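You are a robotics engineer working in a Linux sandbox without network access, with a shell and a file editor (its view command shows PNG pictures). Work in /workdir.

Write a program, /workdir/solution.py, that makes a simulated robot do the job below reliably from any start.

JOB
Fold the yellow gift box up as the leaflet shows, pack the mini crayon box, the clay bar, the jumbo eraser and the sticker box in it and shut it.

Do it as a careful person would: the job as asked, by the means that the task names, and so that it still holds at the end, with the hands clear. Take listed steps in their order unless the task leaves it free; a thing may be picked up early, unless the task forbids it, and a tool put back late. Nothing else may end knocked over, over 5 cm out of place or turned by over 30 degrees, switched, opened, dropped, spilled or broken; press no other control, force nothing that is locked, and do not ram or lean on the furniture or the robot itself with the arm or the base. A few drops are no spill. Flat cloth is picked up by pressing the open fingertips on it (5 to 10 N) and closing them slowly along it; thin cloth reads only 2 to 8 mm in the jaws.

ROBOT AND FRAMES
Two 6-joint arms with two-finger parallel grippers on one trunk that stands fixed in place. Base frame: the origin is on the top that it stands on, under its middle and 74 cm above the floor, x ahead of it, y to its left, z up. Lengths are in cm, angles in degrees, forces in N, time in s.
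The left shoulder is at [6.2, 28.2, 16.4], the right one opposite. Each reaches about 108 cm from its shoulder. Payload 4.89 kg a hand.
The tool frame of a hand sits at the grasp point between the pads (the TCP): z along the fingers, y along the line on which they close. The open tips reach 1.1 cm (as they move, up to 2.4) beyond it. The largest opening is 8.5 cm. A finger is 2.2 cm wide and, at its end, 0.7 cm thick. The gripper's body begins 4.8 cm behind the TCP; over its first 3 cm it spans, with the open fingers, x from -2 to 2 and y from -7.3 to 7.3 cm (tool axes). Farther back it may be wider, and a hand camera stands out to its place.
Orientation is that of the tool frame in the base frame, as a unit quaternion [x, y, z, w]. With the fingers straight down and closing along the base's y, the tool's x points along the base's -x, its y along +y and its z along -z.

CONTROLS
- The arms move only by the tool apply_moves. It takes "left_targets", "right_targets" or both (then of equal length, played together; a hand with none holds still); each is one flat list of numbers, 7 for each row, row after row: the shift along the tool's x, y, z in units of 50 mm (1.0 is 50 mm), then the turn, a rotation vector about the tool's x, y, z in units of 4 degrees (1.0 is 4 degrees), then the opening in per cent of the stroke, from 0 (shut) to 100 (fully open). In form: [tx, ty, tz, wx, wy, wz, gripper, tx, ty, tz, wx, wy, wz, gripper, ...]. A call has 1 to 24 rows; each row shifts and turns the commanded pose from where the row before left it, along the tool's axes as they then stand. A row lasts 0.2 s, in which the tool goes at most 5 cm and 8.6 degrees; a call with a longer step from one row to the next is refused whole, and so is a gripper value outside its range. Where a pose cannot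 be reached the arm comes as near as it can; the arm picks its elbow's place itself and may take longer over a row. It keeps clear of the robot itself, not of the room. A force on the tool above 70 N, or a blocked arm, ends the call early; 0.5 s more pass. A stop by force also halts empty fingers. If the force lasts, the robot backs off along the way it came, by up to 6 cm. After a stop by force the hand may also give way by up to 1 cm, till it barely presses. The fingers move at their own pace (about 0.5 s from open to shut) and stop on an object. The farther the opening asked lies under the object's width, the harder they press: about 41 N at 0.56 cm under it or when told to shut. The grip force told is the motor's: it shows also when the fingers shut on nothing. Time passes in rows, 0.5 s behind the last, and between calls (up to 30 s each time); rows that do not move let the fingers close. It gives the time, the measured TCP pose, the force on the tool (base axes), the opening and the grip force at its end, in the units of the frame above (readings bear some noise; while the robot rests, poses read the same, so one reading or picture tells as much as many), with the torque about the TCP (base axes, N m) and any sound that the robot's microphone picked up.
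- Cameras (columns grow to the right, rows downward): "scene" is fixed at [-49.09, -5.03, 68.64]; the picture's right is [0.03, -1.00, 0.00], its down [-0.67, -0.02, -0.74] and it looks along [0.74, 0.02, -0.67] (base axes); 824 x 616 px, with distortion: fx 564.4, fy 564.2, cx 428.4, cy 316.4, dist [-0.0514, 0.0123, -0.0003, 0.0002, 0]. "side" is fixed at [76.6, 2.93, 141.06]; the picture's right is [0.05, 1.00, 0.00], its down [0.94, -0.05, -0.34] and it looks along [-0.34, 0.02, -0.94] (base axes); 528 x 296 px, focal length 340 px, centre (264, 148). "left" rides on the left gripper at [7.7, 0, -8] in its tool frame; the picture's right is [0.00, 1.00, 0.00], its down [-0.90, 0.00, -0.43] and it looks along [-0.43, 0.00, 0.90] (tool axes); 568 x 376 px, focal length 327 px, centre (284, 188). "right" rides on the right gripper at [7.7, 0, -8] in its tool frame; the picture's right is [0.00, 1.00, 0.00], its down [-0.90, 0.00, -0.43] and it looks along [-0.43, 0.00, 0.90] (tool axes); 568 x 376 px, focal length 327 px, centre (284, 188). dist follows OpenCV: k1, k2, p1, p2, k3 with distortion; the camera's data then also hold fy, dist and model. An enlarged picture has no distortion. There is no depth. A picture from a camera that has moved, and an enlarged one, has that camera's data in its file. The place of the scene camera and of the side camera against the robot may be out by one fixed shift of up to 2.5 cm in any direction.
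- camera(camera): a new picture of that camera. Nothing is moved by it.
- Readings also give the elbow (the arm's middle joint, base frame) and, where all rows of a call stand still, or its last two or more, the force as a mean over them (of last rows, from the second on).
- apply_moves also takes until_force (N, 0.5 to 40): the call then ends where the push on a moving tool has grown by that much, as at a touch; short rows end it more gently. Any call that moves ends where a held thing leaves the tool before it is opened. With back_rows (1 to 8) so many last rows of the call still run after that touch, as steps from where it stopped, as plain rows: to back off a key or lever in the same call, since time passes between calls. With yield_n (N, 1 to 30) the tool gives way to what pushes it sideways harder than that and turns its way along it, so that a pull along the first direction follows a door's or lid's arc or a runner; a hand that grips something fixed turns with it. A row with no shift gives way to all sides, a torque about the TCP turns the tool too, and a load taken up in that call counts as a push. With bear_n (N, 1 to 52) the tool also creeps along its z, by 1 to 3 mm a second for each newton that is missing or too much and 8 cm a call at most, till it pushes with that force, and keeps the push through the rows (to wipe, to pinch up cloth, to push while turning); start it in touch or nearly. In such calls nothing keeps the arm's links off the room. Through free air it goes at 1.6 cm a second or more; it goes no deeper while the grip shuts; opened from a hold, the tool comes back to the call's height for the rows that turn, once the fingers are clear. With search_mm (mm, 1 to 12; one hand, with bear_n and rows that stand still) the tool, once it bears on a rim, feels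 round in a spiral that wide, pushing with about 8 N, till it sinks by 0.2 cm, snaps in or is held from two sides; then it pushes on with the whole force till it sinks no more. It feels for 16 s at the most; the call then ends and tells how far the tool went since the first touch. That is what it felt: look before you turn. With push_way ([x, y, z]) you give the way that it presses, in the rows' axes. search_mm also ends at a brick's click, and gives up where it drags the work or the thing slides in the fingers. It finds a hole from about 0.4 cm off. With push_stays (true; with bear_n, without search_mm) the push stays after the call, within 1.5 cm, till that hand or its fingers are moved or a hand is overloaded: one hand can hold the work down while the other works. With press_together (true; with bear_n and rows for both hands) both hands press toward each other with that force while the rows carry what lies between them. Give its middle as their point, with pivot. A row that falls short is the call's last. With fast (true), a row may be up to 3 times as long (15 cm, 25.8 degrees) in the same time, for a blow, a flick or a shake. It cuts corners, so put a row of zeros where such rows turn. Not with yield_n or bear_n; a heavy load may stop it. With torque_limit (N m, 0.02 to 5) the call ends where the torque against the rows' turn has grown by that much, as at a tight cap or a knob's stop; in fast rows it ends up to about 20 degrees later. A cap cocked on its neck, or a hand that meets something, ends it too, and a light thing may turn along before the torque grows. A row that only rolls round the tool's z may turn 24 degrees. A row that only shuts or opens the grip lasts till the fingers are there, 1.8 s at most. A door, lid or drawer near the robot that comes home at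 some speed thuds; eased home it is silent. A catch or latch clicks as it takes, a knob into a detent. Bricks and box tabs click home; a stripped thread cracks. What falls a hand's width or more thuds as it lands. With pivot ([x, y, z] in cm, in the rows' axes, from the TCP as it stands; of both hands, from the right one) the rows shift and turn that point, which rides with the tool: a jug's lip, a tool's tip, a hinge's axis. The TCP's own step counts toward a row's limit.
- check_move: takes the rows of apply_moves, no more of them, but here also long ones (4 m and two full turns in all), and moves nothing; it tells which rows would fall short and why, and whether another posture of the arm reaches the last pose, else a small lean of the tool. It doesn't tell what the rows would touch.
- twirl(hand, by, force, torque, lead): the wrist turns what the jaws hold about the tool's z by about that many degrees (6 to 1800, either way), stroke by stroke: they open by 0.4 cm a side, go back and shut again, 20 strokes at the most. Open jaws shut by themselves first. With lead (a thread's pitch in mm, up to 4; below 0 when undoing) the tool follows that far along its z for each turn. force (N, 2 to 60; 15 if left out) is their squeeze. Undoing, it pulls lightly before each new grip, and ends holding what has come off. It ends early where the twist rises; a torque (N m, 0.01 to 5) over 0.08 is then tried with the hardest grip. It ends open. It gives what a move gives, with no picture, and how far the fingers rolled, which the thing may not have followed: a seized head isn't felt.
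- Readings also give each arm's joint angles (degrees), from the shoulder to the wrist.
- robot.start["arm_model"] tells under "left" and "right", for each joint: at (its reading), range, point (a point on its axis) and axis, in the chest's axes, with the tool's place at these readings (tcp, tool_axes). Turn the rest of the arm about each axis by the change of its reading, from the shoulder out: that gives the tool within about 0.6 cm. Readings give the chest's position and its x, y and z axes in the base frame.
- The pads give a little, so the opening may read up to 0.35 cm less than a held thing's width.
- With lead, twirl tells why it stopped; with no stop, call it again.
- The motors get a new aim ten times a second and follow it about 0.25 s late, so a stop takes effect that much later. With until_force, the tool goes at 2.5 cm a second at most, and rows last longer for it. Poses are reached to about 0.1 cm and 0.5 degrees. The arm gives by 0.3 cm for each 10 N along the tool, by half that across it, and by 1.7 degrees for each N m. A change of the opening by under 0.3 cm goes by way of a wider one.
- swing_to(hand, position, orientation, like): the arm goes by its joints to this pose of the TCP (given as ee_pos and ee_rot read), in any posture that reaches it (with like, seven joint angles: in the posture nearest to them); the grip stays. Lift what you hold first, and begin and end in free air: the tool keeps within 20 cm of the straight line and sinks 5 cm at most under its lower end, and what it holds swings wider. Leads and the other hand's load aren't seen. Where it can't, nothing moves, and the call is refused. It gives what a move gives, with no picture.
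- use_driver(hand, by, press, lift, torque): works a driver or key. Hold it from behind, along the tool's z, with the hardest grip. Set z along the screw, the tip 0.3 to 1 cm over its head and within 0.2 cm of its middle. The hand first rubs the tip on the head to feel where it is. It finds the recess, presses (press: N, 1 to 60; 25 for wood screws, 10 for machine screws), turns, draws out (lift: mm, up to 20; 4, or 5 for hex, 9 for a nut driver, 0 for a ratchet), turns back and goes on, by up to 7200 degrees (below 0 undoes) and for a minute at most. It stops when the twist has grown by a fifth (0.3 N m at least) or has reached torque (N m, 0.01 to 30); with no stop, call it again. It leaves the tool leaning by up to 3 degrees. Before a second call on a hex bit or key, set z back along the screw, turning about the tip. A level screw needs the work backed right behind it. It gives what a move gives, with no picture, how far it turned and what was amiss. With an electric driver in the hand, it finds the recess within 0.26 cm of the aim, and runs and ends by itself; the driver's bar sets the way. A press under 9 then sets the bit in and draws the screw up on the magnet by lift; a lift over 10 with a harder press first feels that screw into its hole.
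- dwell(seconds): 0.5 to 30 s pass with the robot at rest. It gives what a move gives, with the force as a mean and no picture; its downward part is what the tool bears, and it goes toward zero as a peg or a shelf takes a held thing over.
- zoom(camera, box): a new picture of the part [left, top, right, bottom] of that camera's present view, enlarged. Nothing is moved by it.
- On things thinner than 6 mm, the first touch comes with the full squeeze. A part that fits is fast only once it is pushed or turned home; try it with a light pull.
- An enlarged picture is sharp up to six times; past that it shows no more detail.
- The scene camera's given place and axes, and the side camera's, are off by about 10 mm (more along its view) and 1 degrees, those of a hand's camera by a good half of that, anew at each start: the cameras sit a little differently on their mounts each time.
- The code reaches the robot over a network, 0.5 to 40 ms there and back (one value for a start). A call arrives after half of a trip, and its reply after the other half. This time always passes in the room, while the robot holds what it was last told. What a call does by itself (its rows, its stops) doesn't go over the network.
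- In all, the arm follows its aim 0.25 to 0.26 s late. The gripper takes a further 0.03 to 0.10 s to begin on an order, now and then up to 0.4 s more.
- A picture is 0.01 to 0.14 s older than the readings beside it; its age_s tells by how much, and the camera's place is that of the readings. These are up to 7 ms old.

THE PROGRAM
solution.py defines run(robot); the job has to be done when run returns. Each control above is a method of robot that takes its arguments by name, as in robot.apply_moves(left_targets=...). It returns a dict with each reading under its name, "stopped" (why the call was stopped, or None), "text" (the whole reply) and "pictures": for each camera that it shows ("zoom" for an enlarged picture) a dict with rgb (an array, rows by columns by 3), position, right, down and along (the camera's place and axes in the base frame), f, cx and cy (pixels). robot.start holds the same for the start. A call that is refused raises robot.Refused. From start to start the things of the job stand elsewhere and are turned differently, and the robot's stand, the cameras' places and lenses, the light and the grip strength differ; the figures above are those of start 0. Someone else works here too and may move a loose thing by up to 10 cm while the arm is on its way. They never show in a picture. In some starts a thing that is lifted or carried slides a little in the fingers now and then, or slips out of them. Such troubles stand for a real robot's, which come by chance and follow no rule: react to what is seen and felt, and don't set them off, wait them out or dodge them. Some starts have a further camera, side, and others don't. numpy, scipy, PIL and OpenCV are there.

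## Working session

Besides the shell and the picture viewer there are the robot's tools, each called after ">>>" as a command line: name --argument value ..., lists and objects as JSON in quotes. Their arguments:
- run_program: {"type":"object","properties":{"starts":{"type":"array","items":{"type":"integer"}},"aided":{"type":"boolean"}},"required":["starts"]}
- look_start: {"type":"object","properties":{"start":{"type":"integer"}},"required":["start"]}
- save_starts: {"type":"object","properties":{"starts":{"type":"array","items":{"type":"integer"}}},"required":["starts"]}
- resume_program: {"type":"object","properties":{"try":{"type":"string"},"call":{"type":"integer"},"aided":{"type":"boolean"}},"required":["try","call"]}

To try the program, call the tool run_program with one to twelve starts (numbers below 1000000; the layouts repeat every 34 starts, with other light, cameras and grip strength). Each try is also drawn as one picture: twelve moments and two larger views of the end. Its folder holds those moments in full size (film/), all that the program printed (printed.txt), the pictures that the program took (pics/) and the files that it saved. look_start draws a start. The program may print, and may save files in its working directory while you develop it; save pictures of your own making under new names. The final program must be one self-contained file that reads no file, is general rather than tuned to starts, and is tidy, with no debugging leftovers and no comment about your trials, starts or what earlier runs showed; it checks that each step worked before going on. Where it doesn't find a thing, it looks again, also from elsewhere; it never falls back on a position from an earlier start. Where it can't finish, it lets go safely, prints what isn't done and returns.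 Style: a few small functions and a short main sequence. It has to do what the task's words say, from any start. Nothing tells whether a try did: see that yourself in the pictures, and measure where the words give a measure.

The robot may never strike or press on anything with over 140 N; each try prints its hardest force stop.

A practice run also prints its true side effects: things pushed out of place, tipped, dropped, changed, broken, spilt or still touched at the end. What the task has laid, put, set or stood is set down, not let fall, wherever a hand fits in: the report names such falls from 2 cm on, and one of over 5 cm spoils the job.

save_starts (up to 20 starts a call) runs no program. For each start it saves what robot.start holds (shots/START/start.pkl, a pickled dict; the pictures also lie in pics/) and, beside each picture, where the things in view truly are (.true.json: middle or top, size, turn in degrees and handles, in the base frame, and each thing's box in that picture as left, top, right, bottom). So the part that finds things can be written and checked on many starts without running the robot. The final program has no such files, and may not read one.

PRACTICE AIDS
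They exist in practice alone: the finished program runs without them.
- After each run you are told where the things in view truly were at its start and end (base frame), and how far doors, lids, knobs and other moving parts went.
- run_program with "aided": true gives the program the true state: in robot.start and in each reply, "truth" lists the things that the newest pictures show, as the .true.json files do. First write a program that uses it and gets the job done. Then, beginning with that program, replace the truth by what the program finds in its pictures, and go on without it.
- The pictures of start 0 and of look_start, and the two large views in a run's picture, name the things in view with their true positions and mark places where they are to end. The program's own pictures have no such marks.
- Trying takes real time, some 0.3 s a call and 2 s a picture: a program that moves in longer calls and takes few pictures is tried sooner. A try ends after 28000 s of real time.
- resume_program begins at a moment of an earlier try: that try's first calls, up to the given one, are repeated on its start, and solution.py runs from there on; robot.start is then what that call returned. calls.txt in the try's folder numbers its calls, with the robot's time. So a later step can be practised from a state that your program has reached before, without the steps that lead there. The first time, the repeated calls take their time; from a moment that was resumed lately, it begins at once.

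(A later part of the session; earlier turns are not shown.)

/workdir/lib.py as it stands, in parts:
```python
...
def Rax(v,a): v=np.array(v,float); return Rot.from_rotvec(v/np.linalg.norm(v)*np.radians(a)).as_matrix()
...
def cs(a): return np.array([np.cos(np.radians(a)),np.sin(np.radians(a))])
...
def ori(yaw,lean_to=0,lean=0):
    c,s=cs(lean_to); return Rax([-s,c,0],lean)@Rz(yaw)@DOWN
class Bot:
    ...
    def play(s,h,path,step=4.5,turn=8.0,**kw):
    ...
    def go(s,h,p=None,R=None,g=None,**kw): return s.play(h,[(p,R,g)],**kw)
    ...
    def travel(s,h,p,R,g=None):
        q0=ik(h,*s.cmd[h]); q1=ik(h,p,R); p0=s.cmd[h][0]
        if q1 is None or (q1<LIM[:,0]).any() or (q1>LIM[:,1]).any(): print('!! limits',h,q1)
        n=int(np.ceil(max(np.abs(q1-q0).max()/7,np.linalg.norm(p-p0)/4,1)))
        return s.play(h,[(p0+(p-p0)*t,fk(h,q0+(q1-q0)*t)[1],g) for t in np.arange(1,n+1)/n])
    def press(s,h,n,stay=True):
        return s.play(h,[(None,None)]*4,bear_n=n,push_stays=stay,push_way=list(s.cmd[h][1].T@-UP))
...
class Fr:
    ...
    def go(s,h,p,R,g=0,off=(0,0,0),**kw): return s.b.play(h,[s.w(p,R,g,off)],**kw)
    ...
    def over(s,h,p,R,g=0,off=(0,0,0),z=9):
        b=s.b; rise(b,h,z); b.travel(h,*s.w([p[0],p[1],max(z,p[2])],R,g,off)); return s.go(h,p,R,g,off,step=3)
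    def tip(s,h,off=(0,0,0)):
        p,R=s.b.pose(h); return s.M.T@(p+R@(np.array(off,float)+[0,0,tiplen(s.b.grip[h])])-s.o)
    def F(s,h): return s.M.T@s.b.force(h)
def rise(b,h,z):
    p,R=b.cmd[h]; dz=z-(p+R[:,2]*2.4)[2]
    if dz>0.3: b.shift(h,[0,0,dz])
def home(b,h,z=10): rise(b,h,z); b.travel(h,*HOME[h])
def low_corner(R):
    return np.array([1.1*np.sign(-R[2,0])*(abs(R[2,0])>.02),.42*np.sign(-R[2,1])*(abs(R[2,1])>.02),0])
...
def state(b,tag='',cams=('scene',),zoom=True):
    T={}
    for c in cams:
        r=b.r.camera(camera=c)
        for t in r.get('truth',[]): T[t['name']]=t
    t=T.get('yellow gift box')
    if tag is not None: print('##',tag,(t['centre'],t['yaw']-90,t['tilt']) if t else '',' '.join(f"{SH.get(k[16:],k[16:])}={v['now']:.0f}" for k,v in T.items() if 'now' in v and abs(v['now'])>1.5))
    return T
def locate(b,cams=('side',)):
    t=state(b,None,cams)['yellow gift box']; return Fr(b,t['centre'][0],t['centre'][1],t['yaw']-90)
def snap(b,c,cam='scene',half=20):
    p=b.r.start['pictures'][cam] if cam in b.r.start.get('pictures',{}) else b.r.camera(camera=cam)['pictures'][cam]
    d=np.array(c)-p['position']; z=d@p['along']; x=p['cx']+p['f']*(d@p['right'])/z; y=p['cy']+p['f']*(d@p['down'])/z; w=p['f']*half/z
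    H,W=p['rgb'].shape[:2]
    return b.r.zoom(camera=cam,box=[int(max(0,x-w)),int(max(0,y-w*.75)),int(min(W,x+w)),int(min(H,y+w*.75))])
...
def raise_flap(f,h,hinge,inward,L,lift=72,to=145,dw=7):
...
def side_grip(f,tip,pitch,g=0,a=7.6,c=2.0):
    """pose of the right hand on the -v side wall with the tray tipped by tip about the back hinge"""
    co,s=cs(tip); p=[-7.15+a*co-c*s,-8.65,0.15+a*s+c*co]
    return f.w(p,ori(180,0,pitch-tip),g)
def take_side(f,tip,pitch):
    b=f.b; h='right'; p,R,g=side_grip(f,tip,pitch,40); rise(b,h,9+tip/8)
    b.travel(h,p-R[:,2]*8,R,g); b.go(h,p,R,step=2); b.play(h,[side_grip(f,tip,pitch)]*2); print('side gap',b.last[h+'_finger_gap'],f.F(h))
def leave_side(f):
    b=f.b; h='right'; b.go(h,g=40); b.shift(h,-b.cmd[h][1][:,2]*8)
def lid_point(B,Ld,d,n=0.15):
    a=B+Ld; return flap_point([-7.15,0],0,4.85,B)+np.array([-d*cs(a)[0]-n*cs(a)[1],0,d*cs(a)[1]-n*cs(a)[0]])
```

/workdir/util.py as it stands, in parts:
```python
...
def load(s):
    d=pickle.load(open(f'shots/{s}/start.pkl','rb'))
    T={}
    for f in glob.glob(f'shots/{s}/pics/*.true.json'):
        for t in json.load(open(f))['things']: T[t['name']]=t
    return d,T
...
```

>>> resume_program --try "035_start0" --call 502 --aided true

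```text
start 0: the program ran to its end; ended at 558 s after 80 calls; force stops 0; side effects: kit tray was pushed out of place; picture: runs/036_start0/film.png
truly, at the start (base frame, cm): yellow gift box middle [23.7, 21.0, 0.2], turned 111.0 degrees; mini crayon box middle [53.6, -15.7, 1.3], turned -178.0 degrees; yellow gift box inside top [23.5, 21.0, 0.3], turned 111.0 degrees; clay bar middle [44.6, -16.0, 1.3], turned -178.0 degrees; jumbo eraser middle [53.3, -8.0, 1.2], turned -178.0 degrees; sticker box middle [44.3, -8.3, 1.3], turned -178.0 degrees; yellow gift box inner wall middle [37.7, 26.3, 0.2], turned to -0.0 degrees (shut 90.0, open 0.0); yellow gift box wall top middle [35.2, 25.4, 0.2], turned to -0.0 degrees (shut 90.0, open 0.0); yellow gift box front wall middle [32.6, 24.4, 0.2], turned to -0.0 degrees (shut 90.0, open 0.0); yellow gift box left front ear middle [36.7, 14.1, 0.2], turned to -0.0 degrees (shut 90.0, open 0.0); blue goods tray middle [48.9, -12.2, 0.6], turned -178.0 degrees; yellow gift box right front ear middle [28.9, 34.8, 0.2], turned to -0.0 degrees (shut 90.0, open 0.0)
truly, at the end (base frame, cm): yellow gift box middle [42.4, -1.3, 0.2], turned 70.0 degrees; mini crayon box middle [38.6, -28.6, 1.3], turned -178.0 degrees; yellow gift box inside top [42.2, -1.2, 0.3], turned 70.0 degrees; clay bar middle [29.6, -28.9, 1.3], turned -178.0 degrees; jumbo eraser middle [38.3, -20.9, 1.2], turned -178.0 degrees; sticker box middle [29.3, -21.2, 1.3], turned -178.0 degrees; yellow gift box left lid wing middle [33.4, -6.8, 10.1], turned to 90.0 degrees (shut 90.0, open 0.0); yellow gift box lid flap middle [37.8, 0.4, 16.1], turned to 92.3 degrees (shut 90.0, open 0.0); yellow gift box left side middle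 [39.5, -9.4, 2.6], turned to 89.8 degrees (shut 90.0, open 0.0); blue goods tray middle [33.9, -25.0, 0.6], turned -178.0 degrees; yellow gift box lid middle [34.4, 1.6, 10.3], turned to 54.5 degrees (shut 90.0, open 0.0); yellow gift box wall top middle [48.8, -3.6, 4.9], turned to 93.4 degrees (shut 90.0, open 0.0); yellow gift box left back ear middle [33.9, -4.6, 2.6], turned to 89.1 degrees (shut 90.0, open 0.0); yellow gift box right lid wing middle [38.8, 8.6, 10.1], turned to 92.2 degrees (shut 90.0, open 0.0); yellow gift box inner wall middle [48.5, -3.4, 2.5], turned to 85.8 degrees (shut 90.0, open 0.0); yellow gift box front wall middle [49.1, -3.7, 2.6], turned to 89.4 degrees (shut 90.0, open 0.0)
truly, parts that move: yellow gift box inner wall turns from 90 (shut) to 0 (open) degrees: -0 at the start, -0 to 85.8 on the way, 85.8 at the end; yellow gift box wall top turns from 90 (shut) to 0 (open) degrees: -0 at the start, -0 to 93.5 on the way, 93.4 at the end; yellow gift box front wall turns from 90 (shut) to 0 (open) degrees: -0 at the start, -0 to 89.8 on the way, 89.4 at the end; yellow gift box left front ear turns from 90 (shut) to 0 (open) degrees: -0 at the start, -0 to 89.6 on the way, 89.6 at the end; yellow gift box right front ear turns from 90 (shut) to 0 (open) degrees: -0 at the start, -0 to 89.6 on the way, 89.6 at the end; yellow gift box lid turns from 90 (shut) to 0 (open) degrees: 0 at the start, -0.1 to 92.4 on the way, 54.5 at the end; yellow gift box left lid wing turns from 90 (shut) to 0 (open) degrees: 90.2 at the start, 90 to 90.2 on the way, 90 at the end; yellow gift box right lid wing turns from 90 (shut) to 0 (open) degrees: 0.3 at the start, 0.1 to 156.1 on the way, 92.2 at the end
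[ 6.26 -3.39  5.24]
## hold [0.06 0.44 0.  ] [-1.15 -2.51 21.1 ] ([42.3, -1.4, 0.3], -19.0, 2) T=93 F=89 I=86 Ls=90 Rs=90 Lbe=90 Rbe=90 B=40 Lw=90
## up [0.12 0.25 0.4 ] [ 1.22 -2.01 19.1 ] ([42.4, -1.4, 0.4], -19.0, 2) T=93 lid flap=92 F=89 I=86 Lid=5 Rw=92 Ls=90 Lw=90 Rs=90 Lbe=90
## (85, 22) [-0.38  0.19  0.8 ] [ 1.15 -1.19 19.3 ] ([42.4, -1.3, 0.4], -19.0, 2) T=93 lid flap=92 F=89 I=86 Lid=11 Rw=92 Ls=90 Lw=90 Rs=90 Rbe=90
## (90, 35) [-1.43  0.78  0.2 ] [ 2.13 -1.28 18.2 ] ([42.4, -1.3, 0.5], -19.0, 3) T=93 F=90 lid flap=92 I=86 Lid=31 Rw=92 Ls=90 Lw=90 Rbe=90 B=90
## (90, 50) [-1.07 -0.9   0.6 ] [ 1.69 -1.22 19.8 ] ([42.4, -1.3, 0.4], -19.0, 2) T=93 F=90 Lid=48 I=86 lid flap=92 Rw=92 Lw=90 Ls=90 Rs=90 Rbe=90
## (90, 60) [-0.5  -1.02  1.4 ] [ 0.69 -2.62 19.1 ] ([42.4, -1.3, 0.4], -20.0, 2) T=93 lid flap=92 Lid=58 F=89 I=86 Rw=92 Lw=90 Ls=90 Rs=90 Rbe=90
## (90, 66) [-0.6 -0.1  1.3] [ 1.03 -1.76 20.  ] ([42.4, -1.3, 0.4], -20.0, 2) lid flap=94 T=93 Lid=65 F=89 I=86 Rw=92 Lw=90 Rs=90 Ls=90 Rbe=90 B=90
## (90, 72) [-1.73 -0.49  1.2 ] [ 1.24 -0.53 19.6 ] ([42.4, -1.3, 0.4], -20.0, 2) lid flap=101 T=93 F=89 I=86 Lid=71 Rw=92 Lw=90 Ls=90 Rs=90 B=90
## (90, 78) [0.53 0.29 0.2 ] [-0.27 -1.05 19.4 ] ([42.4, -1.3, 0.3], -20.0, 1) lid flap=99 T=93 F=89 I=86 Lid=77 Rw=92 Lw=90 Rs=90 Ls=90 B=90
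## (90, 84) [-0.34 -0.54  1.5 ] [-0.63 -0.64 21.1 ] ([42.4, -1.3, 0.3], -20.0, 1) T=93 lid flap=100 F=89 I=86 Lid=83 Rw=92 Rs=90 Lw=90 Ls=90 B=90
## (90, 88) [-1.8   0.01  1.5 ] [-0.04 -2.66 21.  ] ([42.4, -1.3, 0.3], -20.0, 1) T=93 lid flap=96 F=89 I=86 Lid=89 Rw=92 Rs=90 Lw=90 Ls=90 B=89
## (90, 90) [0.5  0.38 0.2 ] [-0.05 -1.39 20.6 ] ([42.4, -1.3, 0.3], -20.0, 1) T=93 lid flap=92 F=89 I=86 Lid=90 Rw=92 Rs=90 Lw=90 Ls=90 B=90
## pressed [-1.81  0.65  6.2 ] [-1.71  0.05 20.2 ] ([42.4, -1.3, 0.2], -20.0, 0) T=93 F=89 I=86 lid flap=93 Lid=92 Rw=92 Rs=90 Lw=90 Ls=90 B=90 Rfe=90
## right off [-1.08  0.37  5.7 ] [-0.06 -0.44 -0.1 ] ([42.4, -1.3, 0.2], -20.0, 0) T=93 Rfe=90 I=86 lid flap=93 Lid=92 F=89 Rw=92 Rs=90 B=90 Lw=90
## left off [ 0.93 -0.84 -0.5 ] [0.57 0.2  0.2 ] ([42.4, -1.3, 0.2], -20.0, 0) lid flap=92 T=93 Lid=67 F=89 I=86 Rw=92 Lw=90 Rfe=90 Ls=90 Rs=90 B=84
## end [ 0.07 -0.51  0.5 ] [ 0.13 -0.06  0.4 ] ([42.4, -1.3, 0.2], -20.0, 0) Lw=90 lid flap=92 Ls=90 Lid=54 T=93 Rw=92 I=86 F=89 B=50 Lbe=89
```

```bash
cd /workdir
cat leaf.py | head -30; ls /tmp/*.png | head -30
```

```text
import cv2,numpy as np
ims=[cv2.imread(f'runs/005_start{s}/pics/00{k}_zoom.png') for s,k in ((9,2),(2,3),(9,4),(2,5))]
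cv2.imwrite('pics/leaf.png',np.vstack([np.hstack(ims[:2]),np.hstack(ims[2:])]))
/tmp/a.png
```

View /workdir/pics/leaf.png

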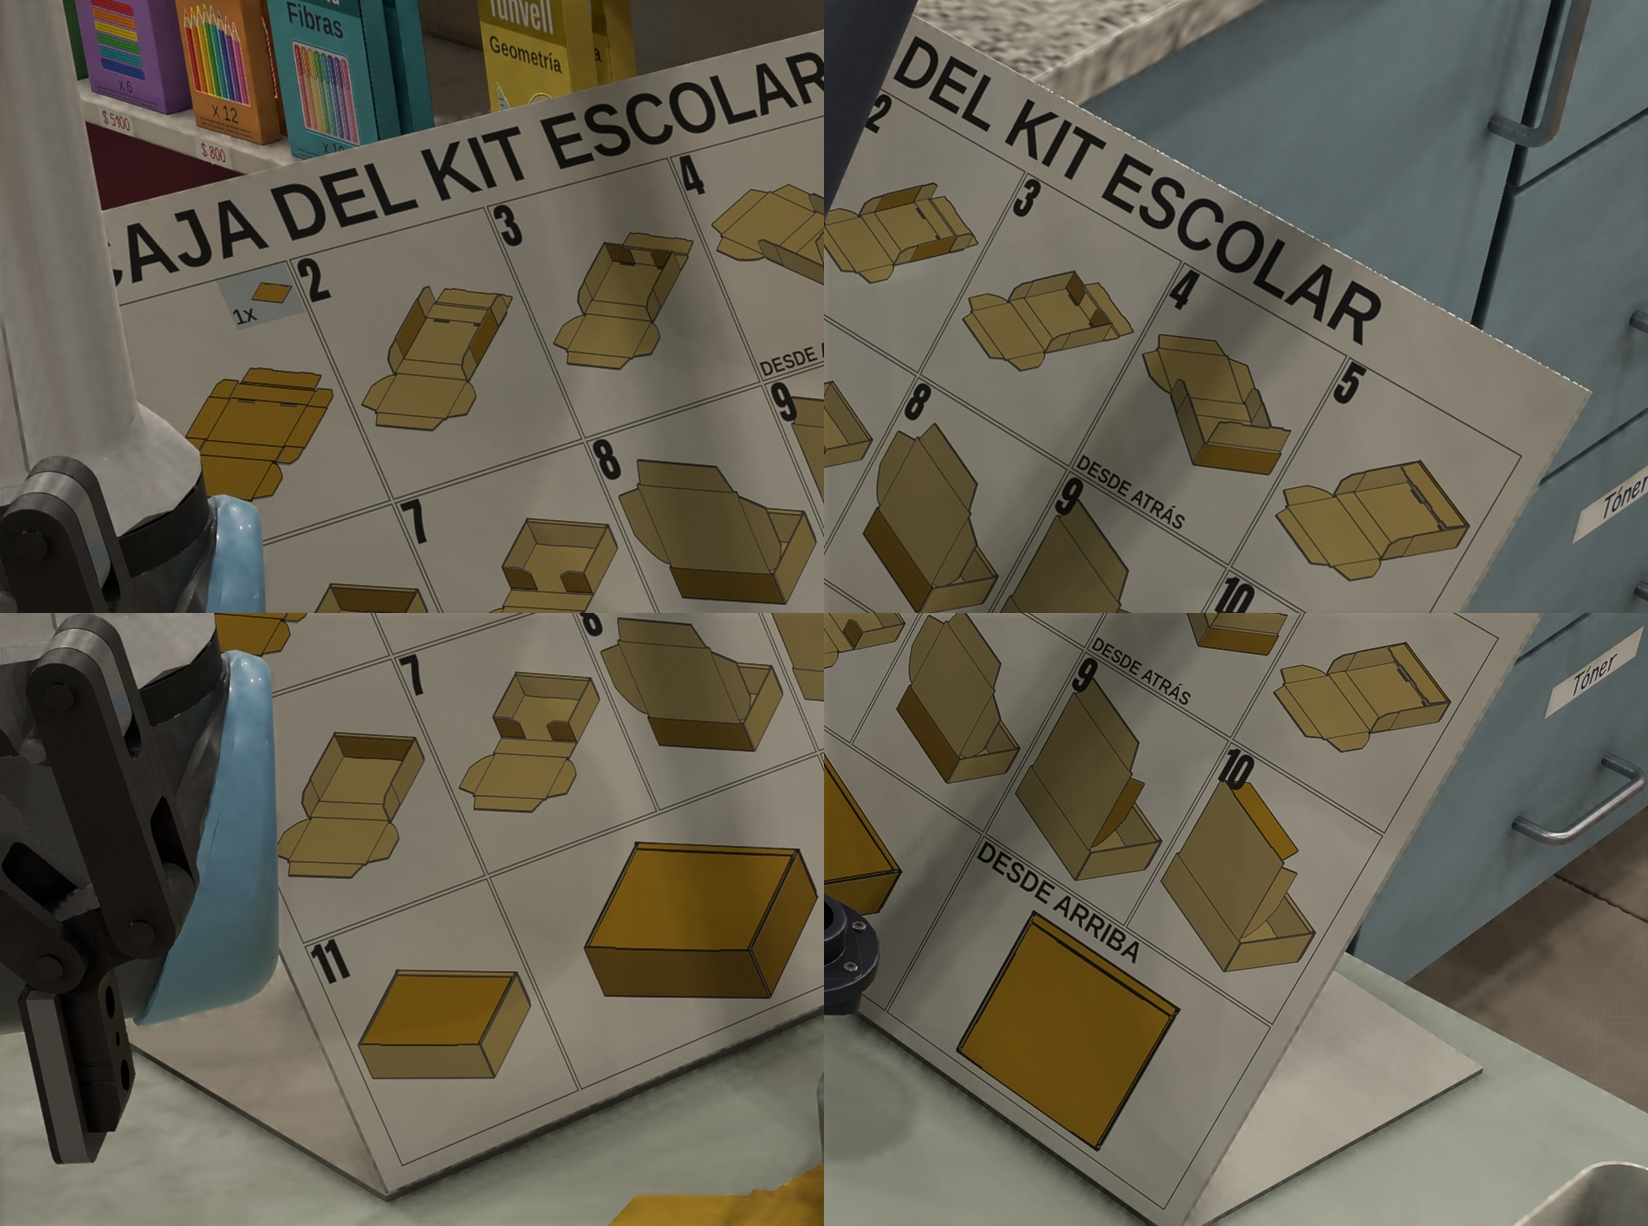

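```bash
cd /workdir && ls runs/036_start0/pics | grep png | tail -24 | tr '\n' ' '
```

```text
602_left.png 603_right.png 605_side.png 606_left.png 607_right.png 609_side.png 610_left.png 611_right.png 613_side.png 614_left.png 615_right.png 618_side.png 619_left.png 620_right.png 622_side.png 623_left.png 624_right.png 631_side.png 632_left.png 633_right.png 634_scene.png 635_zoom.png 636_side.png 637_zoom.png 
```

```bash
cd /workdir && sed -n '442,506p' runs/035_start0/calls.txt | awk '{printf "%s:%s:%s ",$1,$2,substr($4,1,3)}'
cat >> lib.py <<'E'
def shut(f,dbg=0):
    b=f.b; h='left'; o=(-1.1,0,0); R=ori(180,-35,30)
    def S(t): state(b,f"{t} {f.F(h)} {f.F('right')}",('side','left','right'))
    o=low_corner(R); f.over('right',[7.0,-5.5,6.2],R,0,o,z=10); f.go('right',[7.0,-5.5,4.5],R,0,o,until_force=2,step=.25); b.press('right',18); print(f.tip('right',o))
    V=np.array([0,3.5,0]); J=lambda p,lean,w: f.w(p+V,ori(-90,0,lean),w/8.5*100,(0,-w/2*np.sign(ori(-90)[0,1]),0))
    edge=lambda a: lid_point(a-(a-40)*.1,(a-40)*.1,13.2)+[0,0,-1.8]
    rise(b,h,19); b.travel(h,*J(edge(40)+[-2,0,9],0,6.5)); b.play(h,[J(edge(40)+[-2,0,0],0,6.5)],step=3)
    b.play(h,[J(edge(a),0,6.5) for a in np.linspace(40,90,8)]); S('up')
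    for Ld,lean,w in ((15,0,6.5),(30,0,6.5),(45,10,6.5),(52,15,5),(58,25,3.6),(64,32,3.0),(70,37,2.9),(73,39,2.9),(76,41,2.9),(77,20,2.9),(80,0,2.9),(85,-10,2.9),(90,-10,2.9)):
        b.play(h,[J(lid_point(90,Ld,11.2),lean,w)],step=1,turn=5)
        if Ld>44: S((Ld,lean,w))
    b.press(h,8,False); S('pressed'); b.r.dwell(seconds=8); rise(b,'right',10); S('right off'); rise(b,h,12); S('left off')
E
cat > solution.py <<'E'
exec(open('/workdir/lib.py').read())
def run(robot):
    b=Bot(robot); f=Fr(b,42,-1.3,-19.5)
    def S(t,h='right'): state(b,f"{t} {f.F(h)}",('side','left','right'))
    raise_flap(f,'left',[-25.2,2],0,3.9,to=108); S('tuck','left')
    home(b,'left'); home(b,'right',16)
    take_side(f,41,30+11); 
    b.play('right',[side_grip(f,t,41-11*(41-t)/41) for t in np.linspace(41,0,8)]); leave_side(f); home(b,'right',16); S('rel')
    f=locate(b); shut(f)
    home(b,'left',16); home(b,'right',16); robot.dwell(seconds=20); S('end')
    snap(b,f.o+f.M@[0,0,5],'scene',15); snap(b,f.o+f.M@[0,0,5],'side',15)
E
```

```text
442:419.8:app 443:425.1:app 444:427.6:app 445:428.5:app 446:429.6:app 447:430.9:app 448:432.4:app 449:433.7:app 450:433.8:cam 451:433.8:cam 452:433.8:cam 453:436.7:app 454:437.8:app 455:439.3:app 456:440.4:app 457:441.9:app 458:445.2:app 459:446.4:app 460:449.7:app 461:457.2:dwe 462:458.7:app 463:458.7:cam 464:458.7:cam 465:458.7:cam 466:459.6:app 467:463.6:app 468:464.8:app 469:466.3:app 470:467.4:app 471:468.9:app 472:472.2:app 473:473.3:app 474:476.6:app 475:484.1:dwe 476:485.6:app 477:485.6:cam 478:485.6:cam 479:485.6:cam 480:486.6:app 481:489.9:app 482:491.3:app 483:493.3:app 484:493.3:cam 485:493.3:cam 486:493.3:cam 487:493.3:cam 488:493.3:zoo 489:496.4:app 490:497.7:app 491:498.6:app 492:500.8:app 493:500.8:cam 494:500.8:cam 495:500.8:cam 496:502.2:app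 497:503.2:app 498:504.1:app 499:507.9:app 500:507.9:cam 501:507.9:cam 502:507.9:cam 503:507.9:cam 504:507.9:zoo 505:507.9:cam 506:507.9:zoo 
```

>>> resume_program --try "035_start0" --call 465 --aided true

```text
start 0: the program ran to its end; ended at 576 s after 112 calls; force stops 0; side effects: kit tray was pushed out of place; picture: runs/037_start0/film.png
truly, at the start (base frame, cm): yellow gift box middle [23.7, 21.0, 0.2], turned 111.0 degrees; mini crayon box middle [53.6, -15.7, 1.3], turned -178.0 degrees; yellow gift box inside top [23.5, 21.0, 0.3], turned 111.0 degrees; clay bar middle [44.6, -16.0, 1.3], turned -178.0 degrees; jumbo eraser middle [53.3, -8.0, 1.2], turned -178.0 degrees; sticker box middle [44.3, -8.3, 1.3], turned -178.0 degrees; yellow gift box inner wall middle [37.7, 26.3, 0.2], turned to -0.0 degrees (shut 90.0, open 0.0); yellow gift box wall top middle [35.2, 25.4, 0.2], turned to -0.0 degrees (shut 90.0, open 0.0); yellow gift box front wall middle [32.6, 24.4, 0.2], turned to -0.0 degrees (shut 90.0, open 0.0); yellow gift box left front ear middle [36.7, 14.1, 0.2], turned to -0.0 degrees (shut 90.0, open 0.0); blue goods tray middle [48.9, -12.2, 0.6], turned -178.0 degrees; yellow gift box right front ear middle [28.9, 34.8, 0.2], turned to -0.0 degrees (shut 90.0, open 0.0)
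truly, at the end (base frame, cm): yellow gift box middle [39.8, 0.7, 0.2], turned 58.0 degrees; mini crayon box middle [38.6, -28.6, 1.3], turned -178.0 degrees; yellow gift box inside top [39.7, 0.8, 0.3], turned 58.0 degrees; clay bar middle [29.6, -28.9, 1.3], turned -178.0 degrees; jumbo eraser middle [38.3, -20.9, 1.2], turned -178.0 degrees; sticker box middle [29.3, -21.2, 1.3], turned -178.0 degrees; yellow gift box left lid wing middle [29.5, -2.5, 10.2], turned to 88.5 degrees (shut 90.0, open 0.0); yellow gift box right lid wing middle [38.3, 11.3, 10.2], turned to 90.9 degrees (shut 90.0, open 0.0); yellow gift box left side middle [35.2, -6.6, 2.6], turned to 89.7 degrees (shut 90.0, open 0.0); blue goods tray middle [33.9, -25.0, 0.6], turned -178.0 degrees; yellow gift box wall top middle [45.6, -3.0, 4.9], turned to 93.3 degrees (shut 90.0, open 0.0); yellow gift box lid flap middle [33.9, 4.4, 18.7], turned to -1.5 degrees (shut 90.0, open 0.0); yellow gift box front wall middle [45.9, -3.1, 2.6], turned to 89.4 degrees (shut 90.0, open 0.0); yellow gift box inner wall middle [45.3, -2.8, 2.6], turned to 85.9 degrees (shut 90.0, open 0.0); yellow gift box left back ear middle [30.8, -0.7, 2.6], turned to 88.7 degrees (shut 90.0, open 0.0); yellow gift box lid middle [32.4, 5.4, 10.3], turned to 52.5 degrees (shut 90.0, open 0.0)
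truly, parts that move: yellow gift box inner wall turns from 90 (shut) to 0 (open) degrees: -0 at the start, -0 to 85.9 on the way, 85.9 at the end; yellow gift box wall top turns from 90 (shut) to 0 (open) degrees: -0 at the start, -0 to 93.5 on the way, 93.3 at the end; yellow gift box front wall turns from 90 (shut) to 0 (open) degrees: -0 at the start, -0 to 89.5 on the way, 89.4 at the end; yellow gift box left front ear turns from 90 (shut) to 0 (open) degrees: -0 at the start, -0 to -0 on the way, -0 at the end; yellow gift box right front ear turns from 90 (shut) to 0 (open) degrees: -0 at the start, -0 to 89.7 on the way, 89.6 at the end; yellow gift box lid turns from 90 (shut) to 0 (open) degrees: 0 at the start, -0.1 to 90.7 on the way, 52.5 at the end; yellow gift box left lid wing turns from 90 (shut) to 0 (open) degrees: 90.2 at the start, 88.5 to 90.2 on the way, 88.5 at the end; yellow gift box right lid wing turns from 90 (shut) to 0 (open) degrees: 0.3 at the start, 0.1 to 156.1 on the way, 90.9 at the end
I=86 Ls=90 Lw=90 Lbe=90 Rbe=90 Rfe=90
## (45, 10, 6.5) [-1.4   0.37  0.2 ] [ 0.65  1.18 18.1 ] ([42.4, -1.4, 0.3], -19.0, 1) lid flap=60 T=93 F=89 I=86 Lid=43 Rw=92 Lw=90 Ls=90 Rfe=90 Rs=90 Lbe=90
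## (52, 15, 5) [-4.34  0.94  2.4 ] [ 1.96 -0.17 19.  ] ([42.4, -1.4, 0.3], -20.0, 1) lid flap=64 T=93 F=89 I=86 Lw=90 Lid=48 Rw=92 Ls=90 Rfe=90 Rs=90 Lbe=90
## (58, 25, 3.6) [-7.1   1.89  3.4 ] [ 0.25  0.19 17.9 ] ([42.5, -1.4, 0.2], -20.0, 0) lid flap=77 T=93 F=89 I=86 Lid=50 Lw=90 Rw=92 Ls=90 Rfe=90 Rs=90 Lbe=94
## (64, 32, 3.0) [-6.23  3.35  8.  ] [ 1.64  0.46 18.  ] ([42.6, -1.4, 0.2], -20.0, 0) lid flap=81 T=93 F=89 I=86 Lw=90 Lid=54 Rw=92 Ls=90 Rfe=90 Rs=90 Lbe=97
## (70, 37, 2.9) [-16.45   6.92  33.4 ] [ 5.3  -1.88 17.6 ] ([42.6, -1.4, 0.2], -20.0, 1) lid flap=83 T=93 F=89 I=86 Lw=90 Lid=56 Rw=92 Rfe=90 Ls=90 Rs=90 Lbe=101
## (73, 39, 2.9) [-16.55   4.77  36.2 ] [14.48 -2.74 13.2 ] ([42.7, -1.4, 0.1], -21.0, 0) lid flap=80 T=93 F=89 I=86 Lid=58 Rw=92 Lw=90 Rfe=90 Ls=90 Rs=90 Rbe=99
## (76, 41, 2.9) [-21.92   3.45  43.  ] [18.59 -2.38 15.2 ] ([42.7, -1.4, 0.1], -21.0, 0) lid flap=81 T=93 F=89 I=86 Lid=61 Rw=92 Rfe=90 Lw=90 Ls=90 Rs=90 Rbe=92
## (77, 20, 2.9) [-10.99   2.14  15.1 ] [20.44 -4.07 18.  ] ([42.2, -1.0, 0.1], -23.0, 0) lid flap=49 T=93 F=89 I=86 Rfe=90 Lid=72 Rw=92 Lw=89 Ls=90 Rs=90 Rbe=89
!! left t534 ['stopped in row 4 (left hand): the held thing left the tool; the commanded pose is now the measured one']
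## (80, 0, 2.9) [-0.1   0.28  0.9 ] [ 0.19  0.38 -1.  ] ([39.2, -0.4, 0.2], -21.0, 0) lid flap=-6 T=93 F=89 I=86 Rfe=90 Lid=81 Lw=88 Rw=91 Ls=90 Rs=90 Rbe=90 Lbe=90
## (85, -10, 2.9) [ 0.57 -0.12  0.4 ] [-0.09 -0.35  0.  ] ([39.1, -0.4, 0.2], -21.0, 0) lid flap=-16 T=93 Rfe=90 F=89 I=86 Lid=86 Rw=91 Lw=88 Rs=90 Ls=90 Rbe=90
## (90, -10, 2.9) [-1.71  0.36  8.8 ] [ 1.66 -1.44 -2.8 ] ([39.2, -0.2, 0.2], -23.0, 0) lid flap=-19 T=93 Rfe=90 F=89 I=86 Lid=89 Rw=91 Rs=90 Lw=88 Ls=90 Rbe=90
## pressed [-2.76  1.27  9.3 ] [ 1.4 -1.  -2. ] ([39.2, -0.2, 0.2], -23.0, 0) lid flap=-19 T=93 Rfe=90 F=89 I=86 Lid=89 Rw=91 Rs=90 Lw=88 Ls=90 Rbe=90
## right off [-1.14  0.56 10.4 ] [ 0.04 -0.41 -0.5 ] ([39.5, 0.4, 0.2], -29.0, 0) lid flap=-40 T=93 Rfe=90 F=89 I=86 Lid=91 Rw=91 Rs=90 Lw=88 Ls=90 Rbe=90 B=90
## left off [ 0.82 -0.24  0.1 ] [-0.16  0.16  0.1 ] ([39.8, 0.7, 0.2], -32.0, 0) lid flap=-2 T=93 F=89 I=86 Rfe=90 Lid=71 Rw=91 Lw=88 Ls=90 Rs=90 B=85 Rbe=89
## end [-0.53 -0.61  0.6 ] ([39.8, 0.7, 0.2], -32.0, 0) Lw=88 Rw=91 Ls=90 T=93 F=89 I=86 Lbe=89 Lid=52
```

```bash
cd /workdir && python3 - <<'E'
s=open('lib.py').read()
s=s[:s.index("def shut")]+'''def shut(f,dbg=0):
    b=f.b; h='left'; o=(-1.1,0,0); R=Rax([1,0,0],15)@ori(180,0,22)
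    def S(t): state(b,f"{t} {f.F(h)} {f.F('right')}",('side','left','right'))
    f.over('right',[6.4,-5.5,6.4],R,0,o,z=10); f.go('right',[6.4,-5.5,4.7],R,0,o,until_force=2,step=.25); b.press('right',18); print(f.tip('right',o))
    V=np.array([0,3.5,0]); J=lambda p,lean,w: f.w(p+V,ori(-90,0,lean),w/8.5*100,(0,-w/2*np.sign(ori(-90)[0,1]),0))
    edge=lambda a: lid_point(a-(a-40)*.1,(a-40)*.1,13.2)+[-.3,0,-1.6]
    rise(b,h,19); b.travel(h,*J(edge(40)+[-2,0,9],-15,0)); b.play(h,[J(edge(40)+[-2,0,0],-15,0)],step=3)
    b.play(h,[J(edge(a),-15-(a-40)*.3,0) for a in np.linspace(40,90,8)]+[J(lid_point(90,Ld,11.3,.4),-35,0) for Ld in (12,24,36,46)]+[J(lid_point(90,54,11.3),-36,0)]); S('up')
    w=3.5
    b.play(h,[J(lid_point(90,54,11.3),-36,x) for x in np.linspace(0,w,6)]); S('open')
    def T(Ld,t,q=2.3):
        x,y=q*cs(t)[0]+.15*cs(t)[1],q*cs(t)[1]-.15*cs(t)[0]+.15; k=np.sqrt(w*w-y*y)
        return J(lid_point(90,Ld,13.2+x-k),np.degrees(np.arctan2(y,k))-90+Ld,w)
    for Ld,t in ((54,45),(55,60),(57,75),(60,90),(64,103),(70,103),(73,103),(76,103)):
        b.play(h,[T(Ld,t)],step=1,turn=5); S((Ld,t))
    for Ld,lean in ((77,10),(82,-10),(90,-10)):
        b.play(h,[J(lid_point(90,Ld,10.3),lean,w)],step=1,turn=5); S((Ld,lean))
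    b.press(h,8,False); S('pressed'); b.r.dwell(seconds=8); rise(b,'right',10); S('right off'); rise(b,h,12); S('left off')
'''
open('lib.py','w').write(s)
E
cat > solution.py <<'E'
exec(open('/workdir/lib.py').read())
def run(robot):
    b=Bot(robot); f=locate(b); shut(f)
    home(b,'left',16); home(b,'right',16); robot.dwell(seconds=20); state(b,'end',('side','left','right'))
    snap(b,f.o+f.M@[0,0,5],'scene',15); snap(b,f.o+f.M@[0,0,5],'side',15)
E
sed -n '466,510p' runs/037_start0/calls.txt | awk '{printf "%s:%s:%s ",$1,$2,substr($4,1,3)}'
```

```text
466:459.6:app 467:463.5:app 468:464.6:app 469:466.1:app 470:467.1:app 471:468.6:app 472:471.9:app 473:473.0:app 474:476.3:app 475:483.8:dwe 476:485.3:app 477:485.3:cam 478:485.4:cam 479:485.4:cam 480:486.3:app 481:489.4:app 482:490.7:app 483:492.6:app 484:495.7:app 485:497.0:app 486:497.9:app 487:500.2:app 488:501.6:app 489:502.5:app 490:503.4:app 491:507.1:app 492:507.1:cam 493:507.1:cam 494:507.1:cam 495:507.1:cam 496:510.8:app 497:511.7:app 498:513.5:app 499:514.9:app 500:515.6:app 501:517.5:app 502:518.6:app 503:520.7:app 504:520.7:cam 505:520.7:cam 506:520.7:cam 507:522.1:app 508:523.2:app 509:524.5:app 510:524.5:cam 
```

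>>> resume_program --try "037_start0" --call 494 --aided true

```text
start 0: the program ran to its end; ended at 576 s after 85 calls; force stops 0; side effects: kit tray was pushed out of place; picture: runs/038_start0/film.png
truly, at the start (base frame, cm): yellow gift box middle [23.7, 21.0, 0.2], turned 111.0 degrees; mini crayon box middle [53.6, -15.7, 1.3], turned -178.0 degrees; yellow gift box inside top [23.5, 21.0, 0.3], turned 111.0 degrees; clay bar middle [44.6, -16.0, 1.3], turned -178.0 degrees; jumbo eraser middle [53.3, -8.0, 1.2], turned -178.0 degrees; sticker box middle [44.3, -8.3, 1.3], turned -178.0 degrees; yellow gift box inner wall middle [37.7, 26.3, 0.2], turned to -0.0 degrees (shut 90.0, open 0.0); yellow gift box wall top middle [35.2, 25.4, 0.2], turned to -0.0 degrees (shut 90.0, open 0.0); yellow gift box front wall middle [32.6, 24.4, 0.2], turned to -0.0 degrees (shut 90.0, open 0.0); yellow gift box left front ear middle [36.7, 14.1, 0.2], turned to -0.0 degrees (shut 90.0, open 0.0); blue goods tray middle [48.9, -12.2, 0.6], turned -178.0 degrees; yellow gift box right front ear middle [28.9, 34.8, 0.2], turned to -0.0 degrees (shut 90.0, open 0.0)
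truly, at the end (base frame, cm): yellow gift box middle [42.4, -1.4, 0.2], turned 71.0 degrees; mini crayon box middle [38.6, -28.6, 1.3], turned -178.0 degrees; yellow gift box inside top [42.2, -1.4, 0.3], turned 71.0 degrees; clay bar middle [29.6, -28.9, 1.3], turned -178.0 degrees; jumbo eraser middle [38.3, -20.9, 1.2], turned -178.0 degrees; sticker box middle [29.3, -21.2, 1.3], turned -178.0 degrees; yellow gift box left side middle [39.5, -9.6, 2.6], turned to 89.7 degrees (shut 90.0, open 0.0); yellow gift box left lid wing middle [39.2, -9.1, 2.8], turned to 89.0 degrees (shut 90.0, open 0.0); blue goods tray middle [33.9, -25.0, 0.6], turned -178.0 degrees; yellow gift box wall top middle [48.8, -3.7, 4.9], turned to 93.3 degrees (shut 90.0, open 0.0); yellow gift box lid middle [41.7, -1.2, 4.6], turned to 95.3 degrees (shut 90.0, open 0.0); yellow gift box inner wall middle [48.5, -3.6, 2.6], turned to 85.9 degrees (shut 90.0, open 0.0); yellow gift box front wall middle [49.1, -3.8, 2.6], turned to 89.4 degrees (shut 90.0, open 0.0); yellow gift box lid flap middle [48.0, -3.4, 2.3], turned to 84.3 degrees (shut 90.0, open 0.0); yellow gift box back wall middle [35.5, 0.9, 2.6], turned to 87.5 degrees (shut 90.0, open 0.0); yellow gift box right side middle [45.2, 6.7, 2.6], turned to 89.7 degrees (shut 90.0, open 0.0)
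truly, parts that move: yellow gift box inner wall turns from 90 (shut) to 0 (open) degrees: -0 at the start, -0 to 85.9 on the way, 85.9 at the end; yellow gift box wall top turns from 90 (shut) to 0 (open) degrees: -0 at the start, -0 to 93.5 on the way, 93.3 at the end; yellow gift box front wall turns from 90 (shut) to 0 (open) degrees: -0 at the start, -0 to 89.5 on the way, 89.4 at the end; yellow gift box left front ear turns from 90 (shut) to 0 (open) degrees: -0 at the start, -0 to 89.6 on the way, 89.6 at the end; yellow gift box right front ear turns from 90 (shut) to 0 (open) degrees: -0 at the start, -0 to 89.6 on the way, 89.6 at the end; yellow gift box lid turns from 90 (shut) to 0 (open) degrees: 0.1 at the start, -0.1 to 95.3 on the way, 95.3 at the end; yellow gift box right lid wing turns from 90 (shut) to 0 (open) degrees: 92.5 at the start, 91.1 to 92.5 on the way, 91.1 at the end; yellow gift box left lid wing turns from 90 (shut) to 0 (open) degrees: 90.1 at the start, 89 to 90.1 on the way, 89 at the end
 ([42.4, -1.4, 0.4], -19.0, 2) Lid=53 lid flap=60 T=93 Rw=92 F=89 I=86 Lw=90 Ls=90 Rs=90 Rbe=90 B=90 Rfe=90
## open [-1.26 -0.64  0.5 ] [ 2.17  0.75 17.6 ] ([42.4, -1.4, 0.4], -19.0, 2) lid flap=60 T=93 Lid=53 F=90 I=86 Rw=92 Lw=90 Ls=90 Rfe=90 Rs=90 Rbe=90
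## (54, 45) [ 0.16 -0.16 -0.1 ] [ 1.23  0.11 17.  ] ([42.4, -1.4, 0.3], -19.0, 1) lid flap=60 T=93 F=89 I=86 Lid=52 Rw=92 Lw=90 Ls=90 Rfe=90 Rs=90 Lbe=90
## (55, 60) [0.59 1.05 0.9 ] [-0.44  0.06 17.9 ] ([42.4, -1.4, 0.2], -19.0, 1) lid flap=64 T=93 F=89 I=86 Lid=53 Rw=92 Lw=90 Ls=90 Rfe=90 Rs=90 Lbe=90
## (57, 75) [0.71 1.94 1.5 ] [-2.51 -1.92 18.2 ] ([42.4, -1.4, 0.2], -19.0, 0) lid flap=76 T=93 F=89 I=86 Lid=58 Rw=92 Lw=90 Ls=90 Rfe=90 Rs=90 Rbe=90
## (60, 90) [1.29 0.87 1.7 ] [-1.73 -1.44 18.6 ] ([42.4, -1.4, 0.2], -19.0, 0) lid flap=79 T=93 F=89 I=86 Lid=67 Rw=92 Lw=90 Ls=90 Rfe=90 Rs=90 Rbe=90
## (64, 103) [1.86 0.75 2.2 ] [-2.14 -1.16 19.3 ] ([42.4, -1.4, 0.2], -19.0, 0) lid flap=91 T=93 F=89 I=86 Lid=70 Rw=92 Rfe=90 Lw=90 Ls=90 Rs=90 Rbe=89
## (70, 103) [ 1.84 -0.11  1.3 ] [-1.81  0.33 18.6 ] ([42.4, -1.4, 0.2], -19.0, 0) lid flap=93 T=93 F=89 I=86 Lid=74 Rfe=90 Rw=91 Lw=89 Ls=90 Rs=90 Rbe=89
## (73, 103) [2.02 0.59 1.5 ] [-1.61 -0.55 18.7 ] ([42.4, -1.4, 0.2], -19.0, 0) lid flap=94 T=93 Rfe=90 F=89 Lid=77 I=86 Rw=91 Lw=89 Ls=90 Rs=90 Rbe=89
## (76, 103) [ 2.56 -0.07  1.2 ] [-1.49  0.02 19.3 ] ([42.3, -1.4, 0.2], -19.0, 0) lid flap=95 T=93 Rfe=90 I=86 F=89 Lid=80 Rw=91 Lw=89 Rs=90 Ls=90 Rbe=89
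## (77, 10) [-0.03 -0.54 -0.3 ] [-0.4  -0.98 18.  ] ([42.3, -1.4, 0.2], -19.0, 0) lid flap=92 T=93 Lid=80 F=89 Rfe=90 I=86 Rw=91 Lw=89 Rs=90 Ls=90 Rbe=89
## (82, -10) [ 0.92 -0.21  0.4 ] [-0.03  0.09 17.5 ] ([42.3, -1.4, 0.2], -19.0, 0) lid flap=92 T=93 Lid=85 Rfe=90 F=89 I=86 Rw=91 Rs=90 Lw=89 Ls=90 Rbe=89
## (90, -10) [ 0.19 -0.25  0.  ] [-0.34 -0.54 18.5 ] ([42.3, -1.4, 0.2], -19.0, 0) T=93 lid flap=87 Rfe=90 I=86 Lid=93 F=89 Rw=91 Rs=90 Ls=90 Lw=89 Rbe=89
## pressed [-0.35 -0.22  6.9 ] [-1.16 -1.24 18.6 ] ([42.3, -1.4, 0.2], -19.0, 0) T=93 Rfe=90 I=86 lid flap=84 F=89 Lid=95 Rw=91 Rs=90 Ls=90 Lw=89 Rbe=90
## right off [-1.56  0.84  6.4 ] [-0.32  0.63  0.  ] ([42.4, -1.4, 0.2], -19.0, 0) T=93 Rfe=90 I=86 lid flap=84 F=89 Lid=95 Rw=91 Rs=90 Rbe=90 Ls=90 Lw=89
## left off [ 0.15  0.48 -0.5 ] [-0.22 -0.6  -0.2 ] ([42.4, -1.4, 0.2], -19.0, 0) T=93 F=89 I=86 lid flap=84 Lid=95 Rfe=90 Ls=90 Lw=89 Rw=91 Rs=90 Rbe=89
## end ([42.4, -1.4, 0.2], -19.0, 0) Ls=90 Lw=89 T=93 Lbe=89 Lid=95 I=86 F=89 lid flap=84 B=88
```

```bash
cd /workdir
cp lib.py lib_aided.py; cat util.py; python3 - <<'E'
from util import *
d,T=load(0)
print(T if not isinstance(T,dict) else list(T.items())[:3])
E
python3 -c "import matplotlib; print(matplotlib.__version__)"
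```

```text
import pickle,json,glob,os,cv2,numpy as np
def load(s):
    d=pickle.load(open(f'shots/{s}/start.pkl','rb'))
    T={}
    for f in glob.glob(f'shots/{s}/pics/*.true.json'):
        for t in json.load(open(f))['things']: T[t['name']]=t
    return d,T
def loadpic(path):
    p=json.load(open(path.replace('.png','.json'))); 
    for k in ('position','right','down','along','dist'):
        if k in p: p[k]=np.array(p[k],float)
    p['rgb']=cv2.imread(path)[:,:,::-1].copy(); return p
def project(p,X):
    d=np.asarray(X,float)-p['position']
    z=d@p['along']; z=np.where(z>1e-3,z,1e-3); x=d@p['right']/z; y=d@p['down']/z
    if p.get('dist') is not None:
        k1,k2,p1,p2,k3=p['dist']; r=np.minimum(x*x+y*y,2); g=1+k1*r+k2*r*r+k3*r**3
        x,y=x*g+2*p1*x*y+p2*(r+2*x*x),y*g+p1*(r+2*y*y)+2*p2*x*y
    return np.stack([p['f']*x+p['cx'],p.get('fy',p['f'])*y+p['cy']],-1)
def ortho(p,c,ang,ur,vr,res,z=0.3):
    """columns: u along ang; rows: -v"""
    a=np.radians(ang); u=np.arange(ur[0],ur[1],1/res); v=np.arange(vr[1],vr[0],-1/res)
    U,V=np.meshgrid(u,v)
    X=np.stack([c[0]+U*np.cos(a)-V*np.sin(a),c[1]+U*np.sin(a)+V*np.cos(a),np.full_like(U,z)],-1)
    q=project(p,X).astype(np.float32)
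    return cv2.remap(p['rgb'],q[...,0]-.5,q[...,1]-.5,cv2.INTER_LINEAR)
[('yellow gift box', {'name': 'yellow gift box', 'centre': [23.7, 21.0, 0.2], 'size': [17.3, 14.3, 0.3], 'yaw': 111.0, 'tilt': 0, 'foot_top_z': [0.0, 0.3]}), ('mini crayon box', {'name': 'mini crayon box', 'centre': [53.6, -15.7, 1.3], 'size': [4.5, 6.0, 1.8], 'yaw': -178.0, 'tilt': 0, 'foot_top_z': [0.4, 2.2]}), ('yellow gift box inside', {'name': 'yellow gift box inside', 'top': [23.5, 21.0, 0.3], 'size': [14.6, 10.6], 'yaw': 111.0})]
Traceback (most recent call last):
  File "<string>", line 1, in <module>
    import matplotlib; print(matplotlib.__version__)
    ^^^^^^^^^^^^^^^^^
ModuleNotFoundError: No module named 'matplotlib'
```

```bash
cd /workdir && mkdir -p pics && cat > lay.py <<'E'
from util import *
H=[(17.3,0),(17.3,8.0),(12.6,8.2),(11.95,8.8),(7.15,8.8),(7.15,8.85),(12.65,8.85),(12.65,12.2),(11.3,13.25),(6.8,13.4),(-6.8,13.4),(-11,13.25),(-12.2,12.2),(-12.2,8.8),(-12.5,8.2),(-13.5,10),(-18.5,12.1),(-24.3,12.1),(-24.9,8.3),(-25.2,7.5),(-29.1,7.2),(-29.1,0)]
O=np.array(H+[(u,-v) for u,v in H[::-1]])
def R(a): a=np.radians(a); return np.array([[np.cos(a),-np.sin(a)],[np.sin(a),np.cos(a)]])
ims=[]
for s in range(34):
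    d,T=load(s); im=np.full((300,300,3),255,np.uint8); px=lambda P:np.int32(np.c_[(55-np.array(P)[:,1])*2.9,(75-np.array(P)[:,0])*2.9])
    t=T.get('yellow gift box'); y=T.get('blue goods tray')
    if t: cv2.fillPoly(im,[px(O@R(t['yaw']-90).T+t['centre'][:2])],(0,200,240))
    if y: cv2.fillPoly(im,[px(np.array([[-1,-1],[1,-1],[1,1],[-1,1]])*y['size'][:2]/2@R(y['yaw']).T+y['centre'][:2])],(200,120,50))
    for c,r in (((0,0),5.5),((6,42),7.5),((6,-42),7.5)): cv2.circle(im,tuple(px([c])[0].tolist()),int(r*2.9),(0,0,0),1)
    E=np.array([[.743,-.669],[.669,.743]])
    cv2.polylines(im,[px(np.array([[-40,36],[49,36],[49,-40]])@E)],False,(0,0,255),1)
    cv2.polylines(im,[px(O@R(25).T+[30,6])],True,(0,150,0),1)
    cv2.putText(im,str(s),(3,14),0,.5,(0,0,0)); cv2.rectangle(im,(0,0),(299,299),(0,0,0)); ims.append(im)
ims+=[ims[0]*0]*2
cv2.imwrite('/tmp/a.png',np.vstack([np.hstack(ims[i:i+6]) for i in range(0,36,6)]))
E
python3 lay.py
```

```text
(no output)
```

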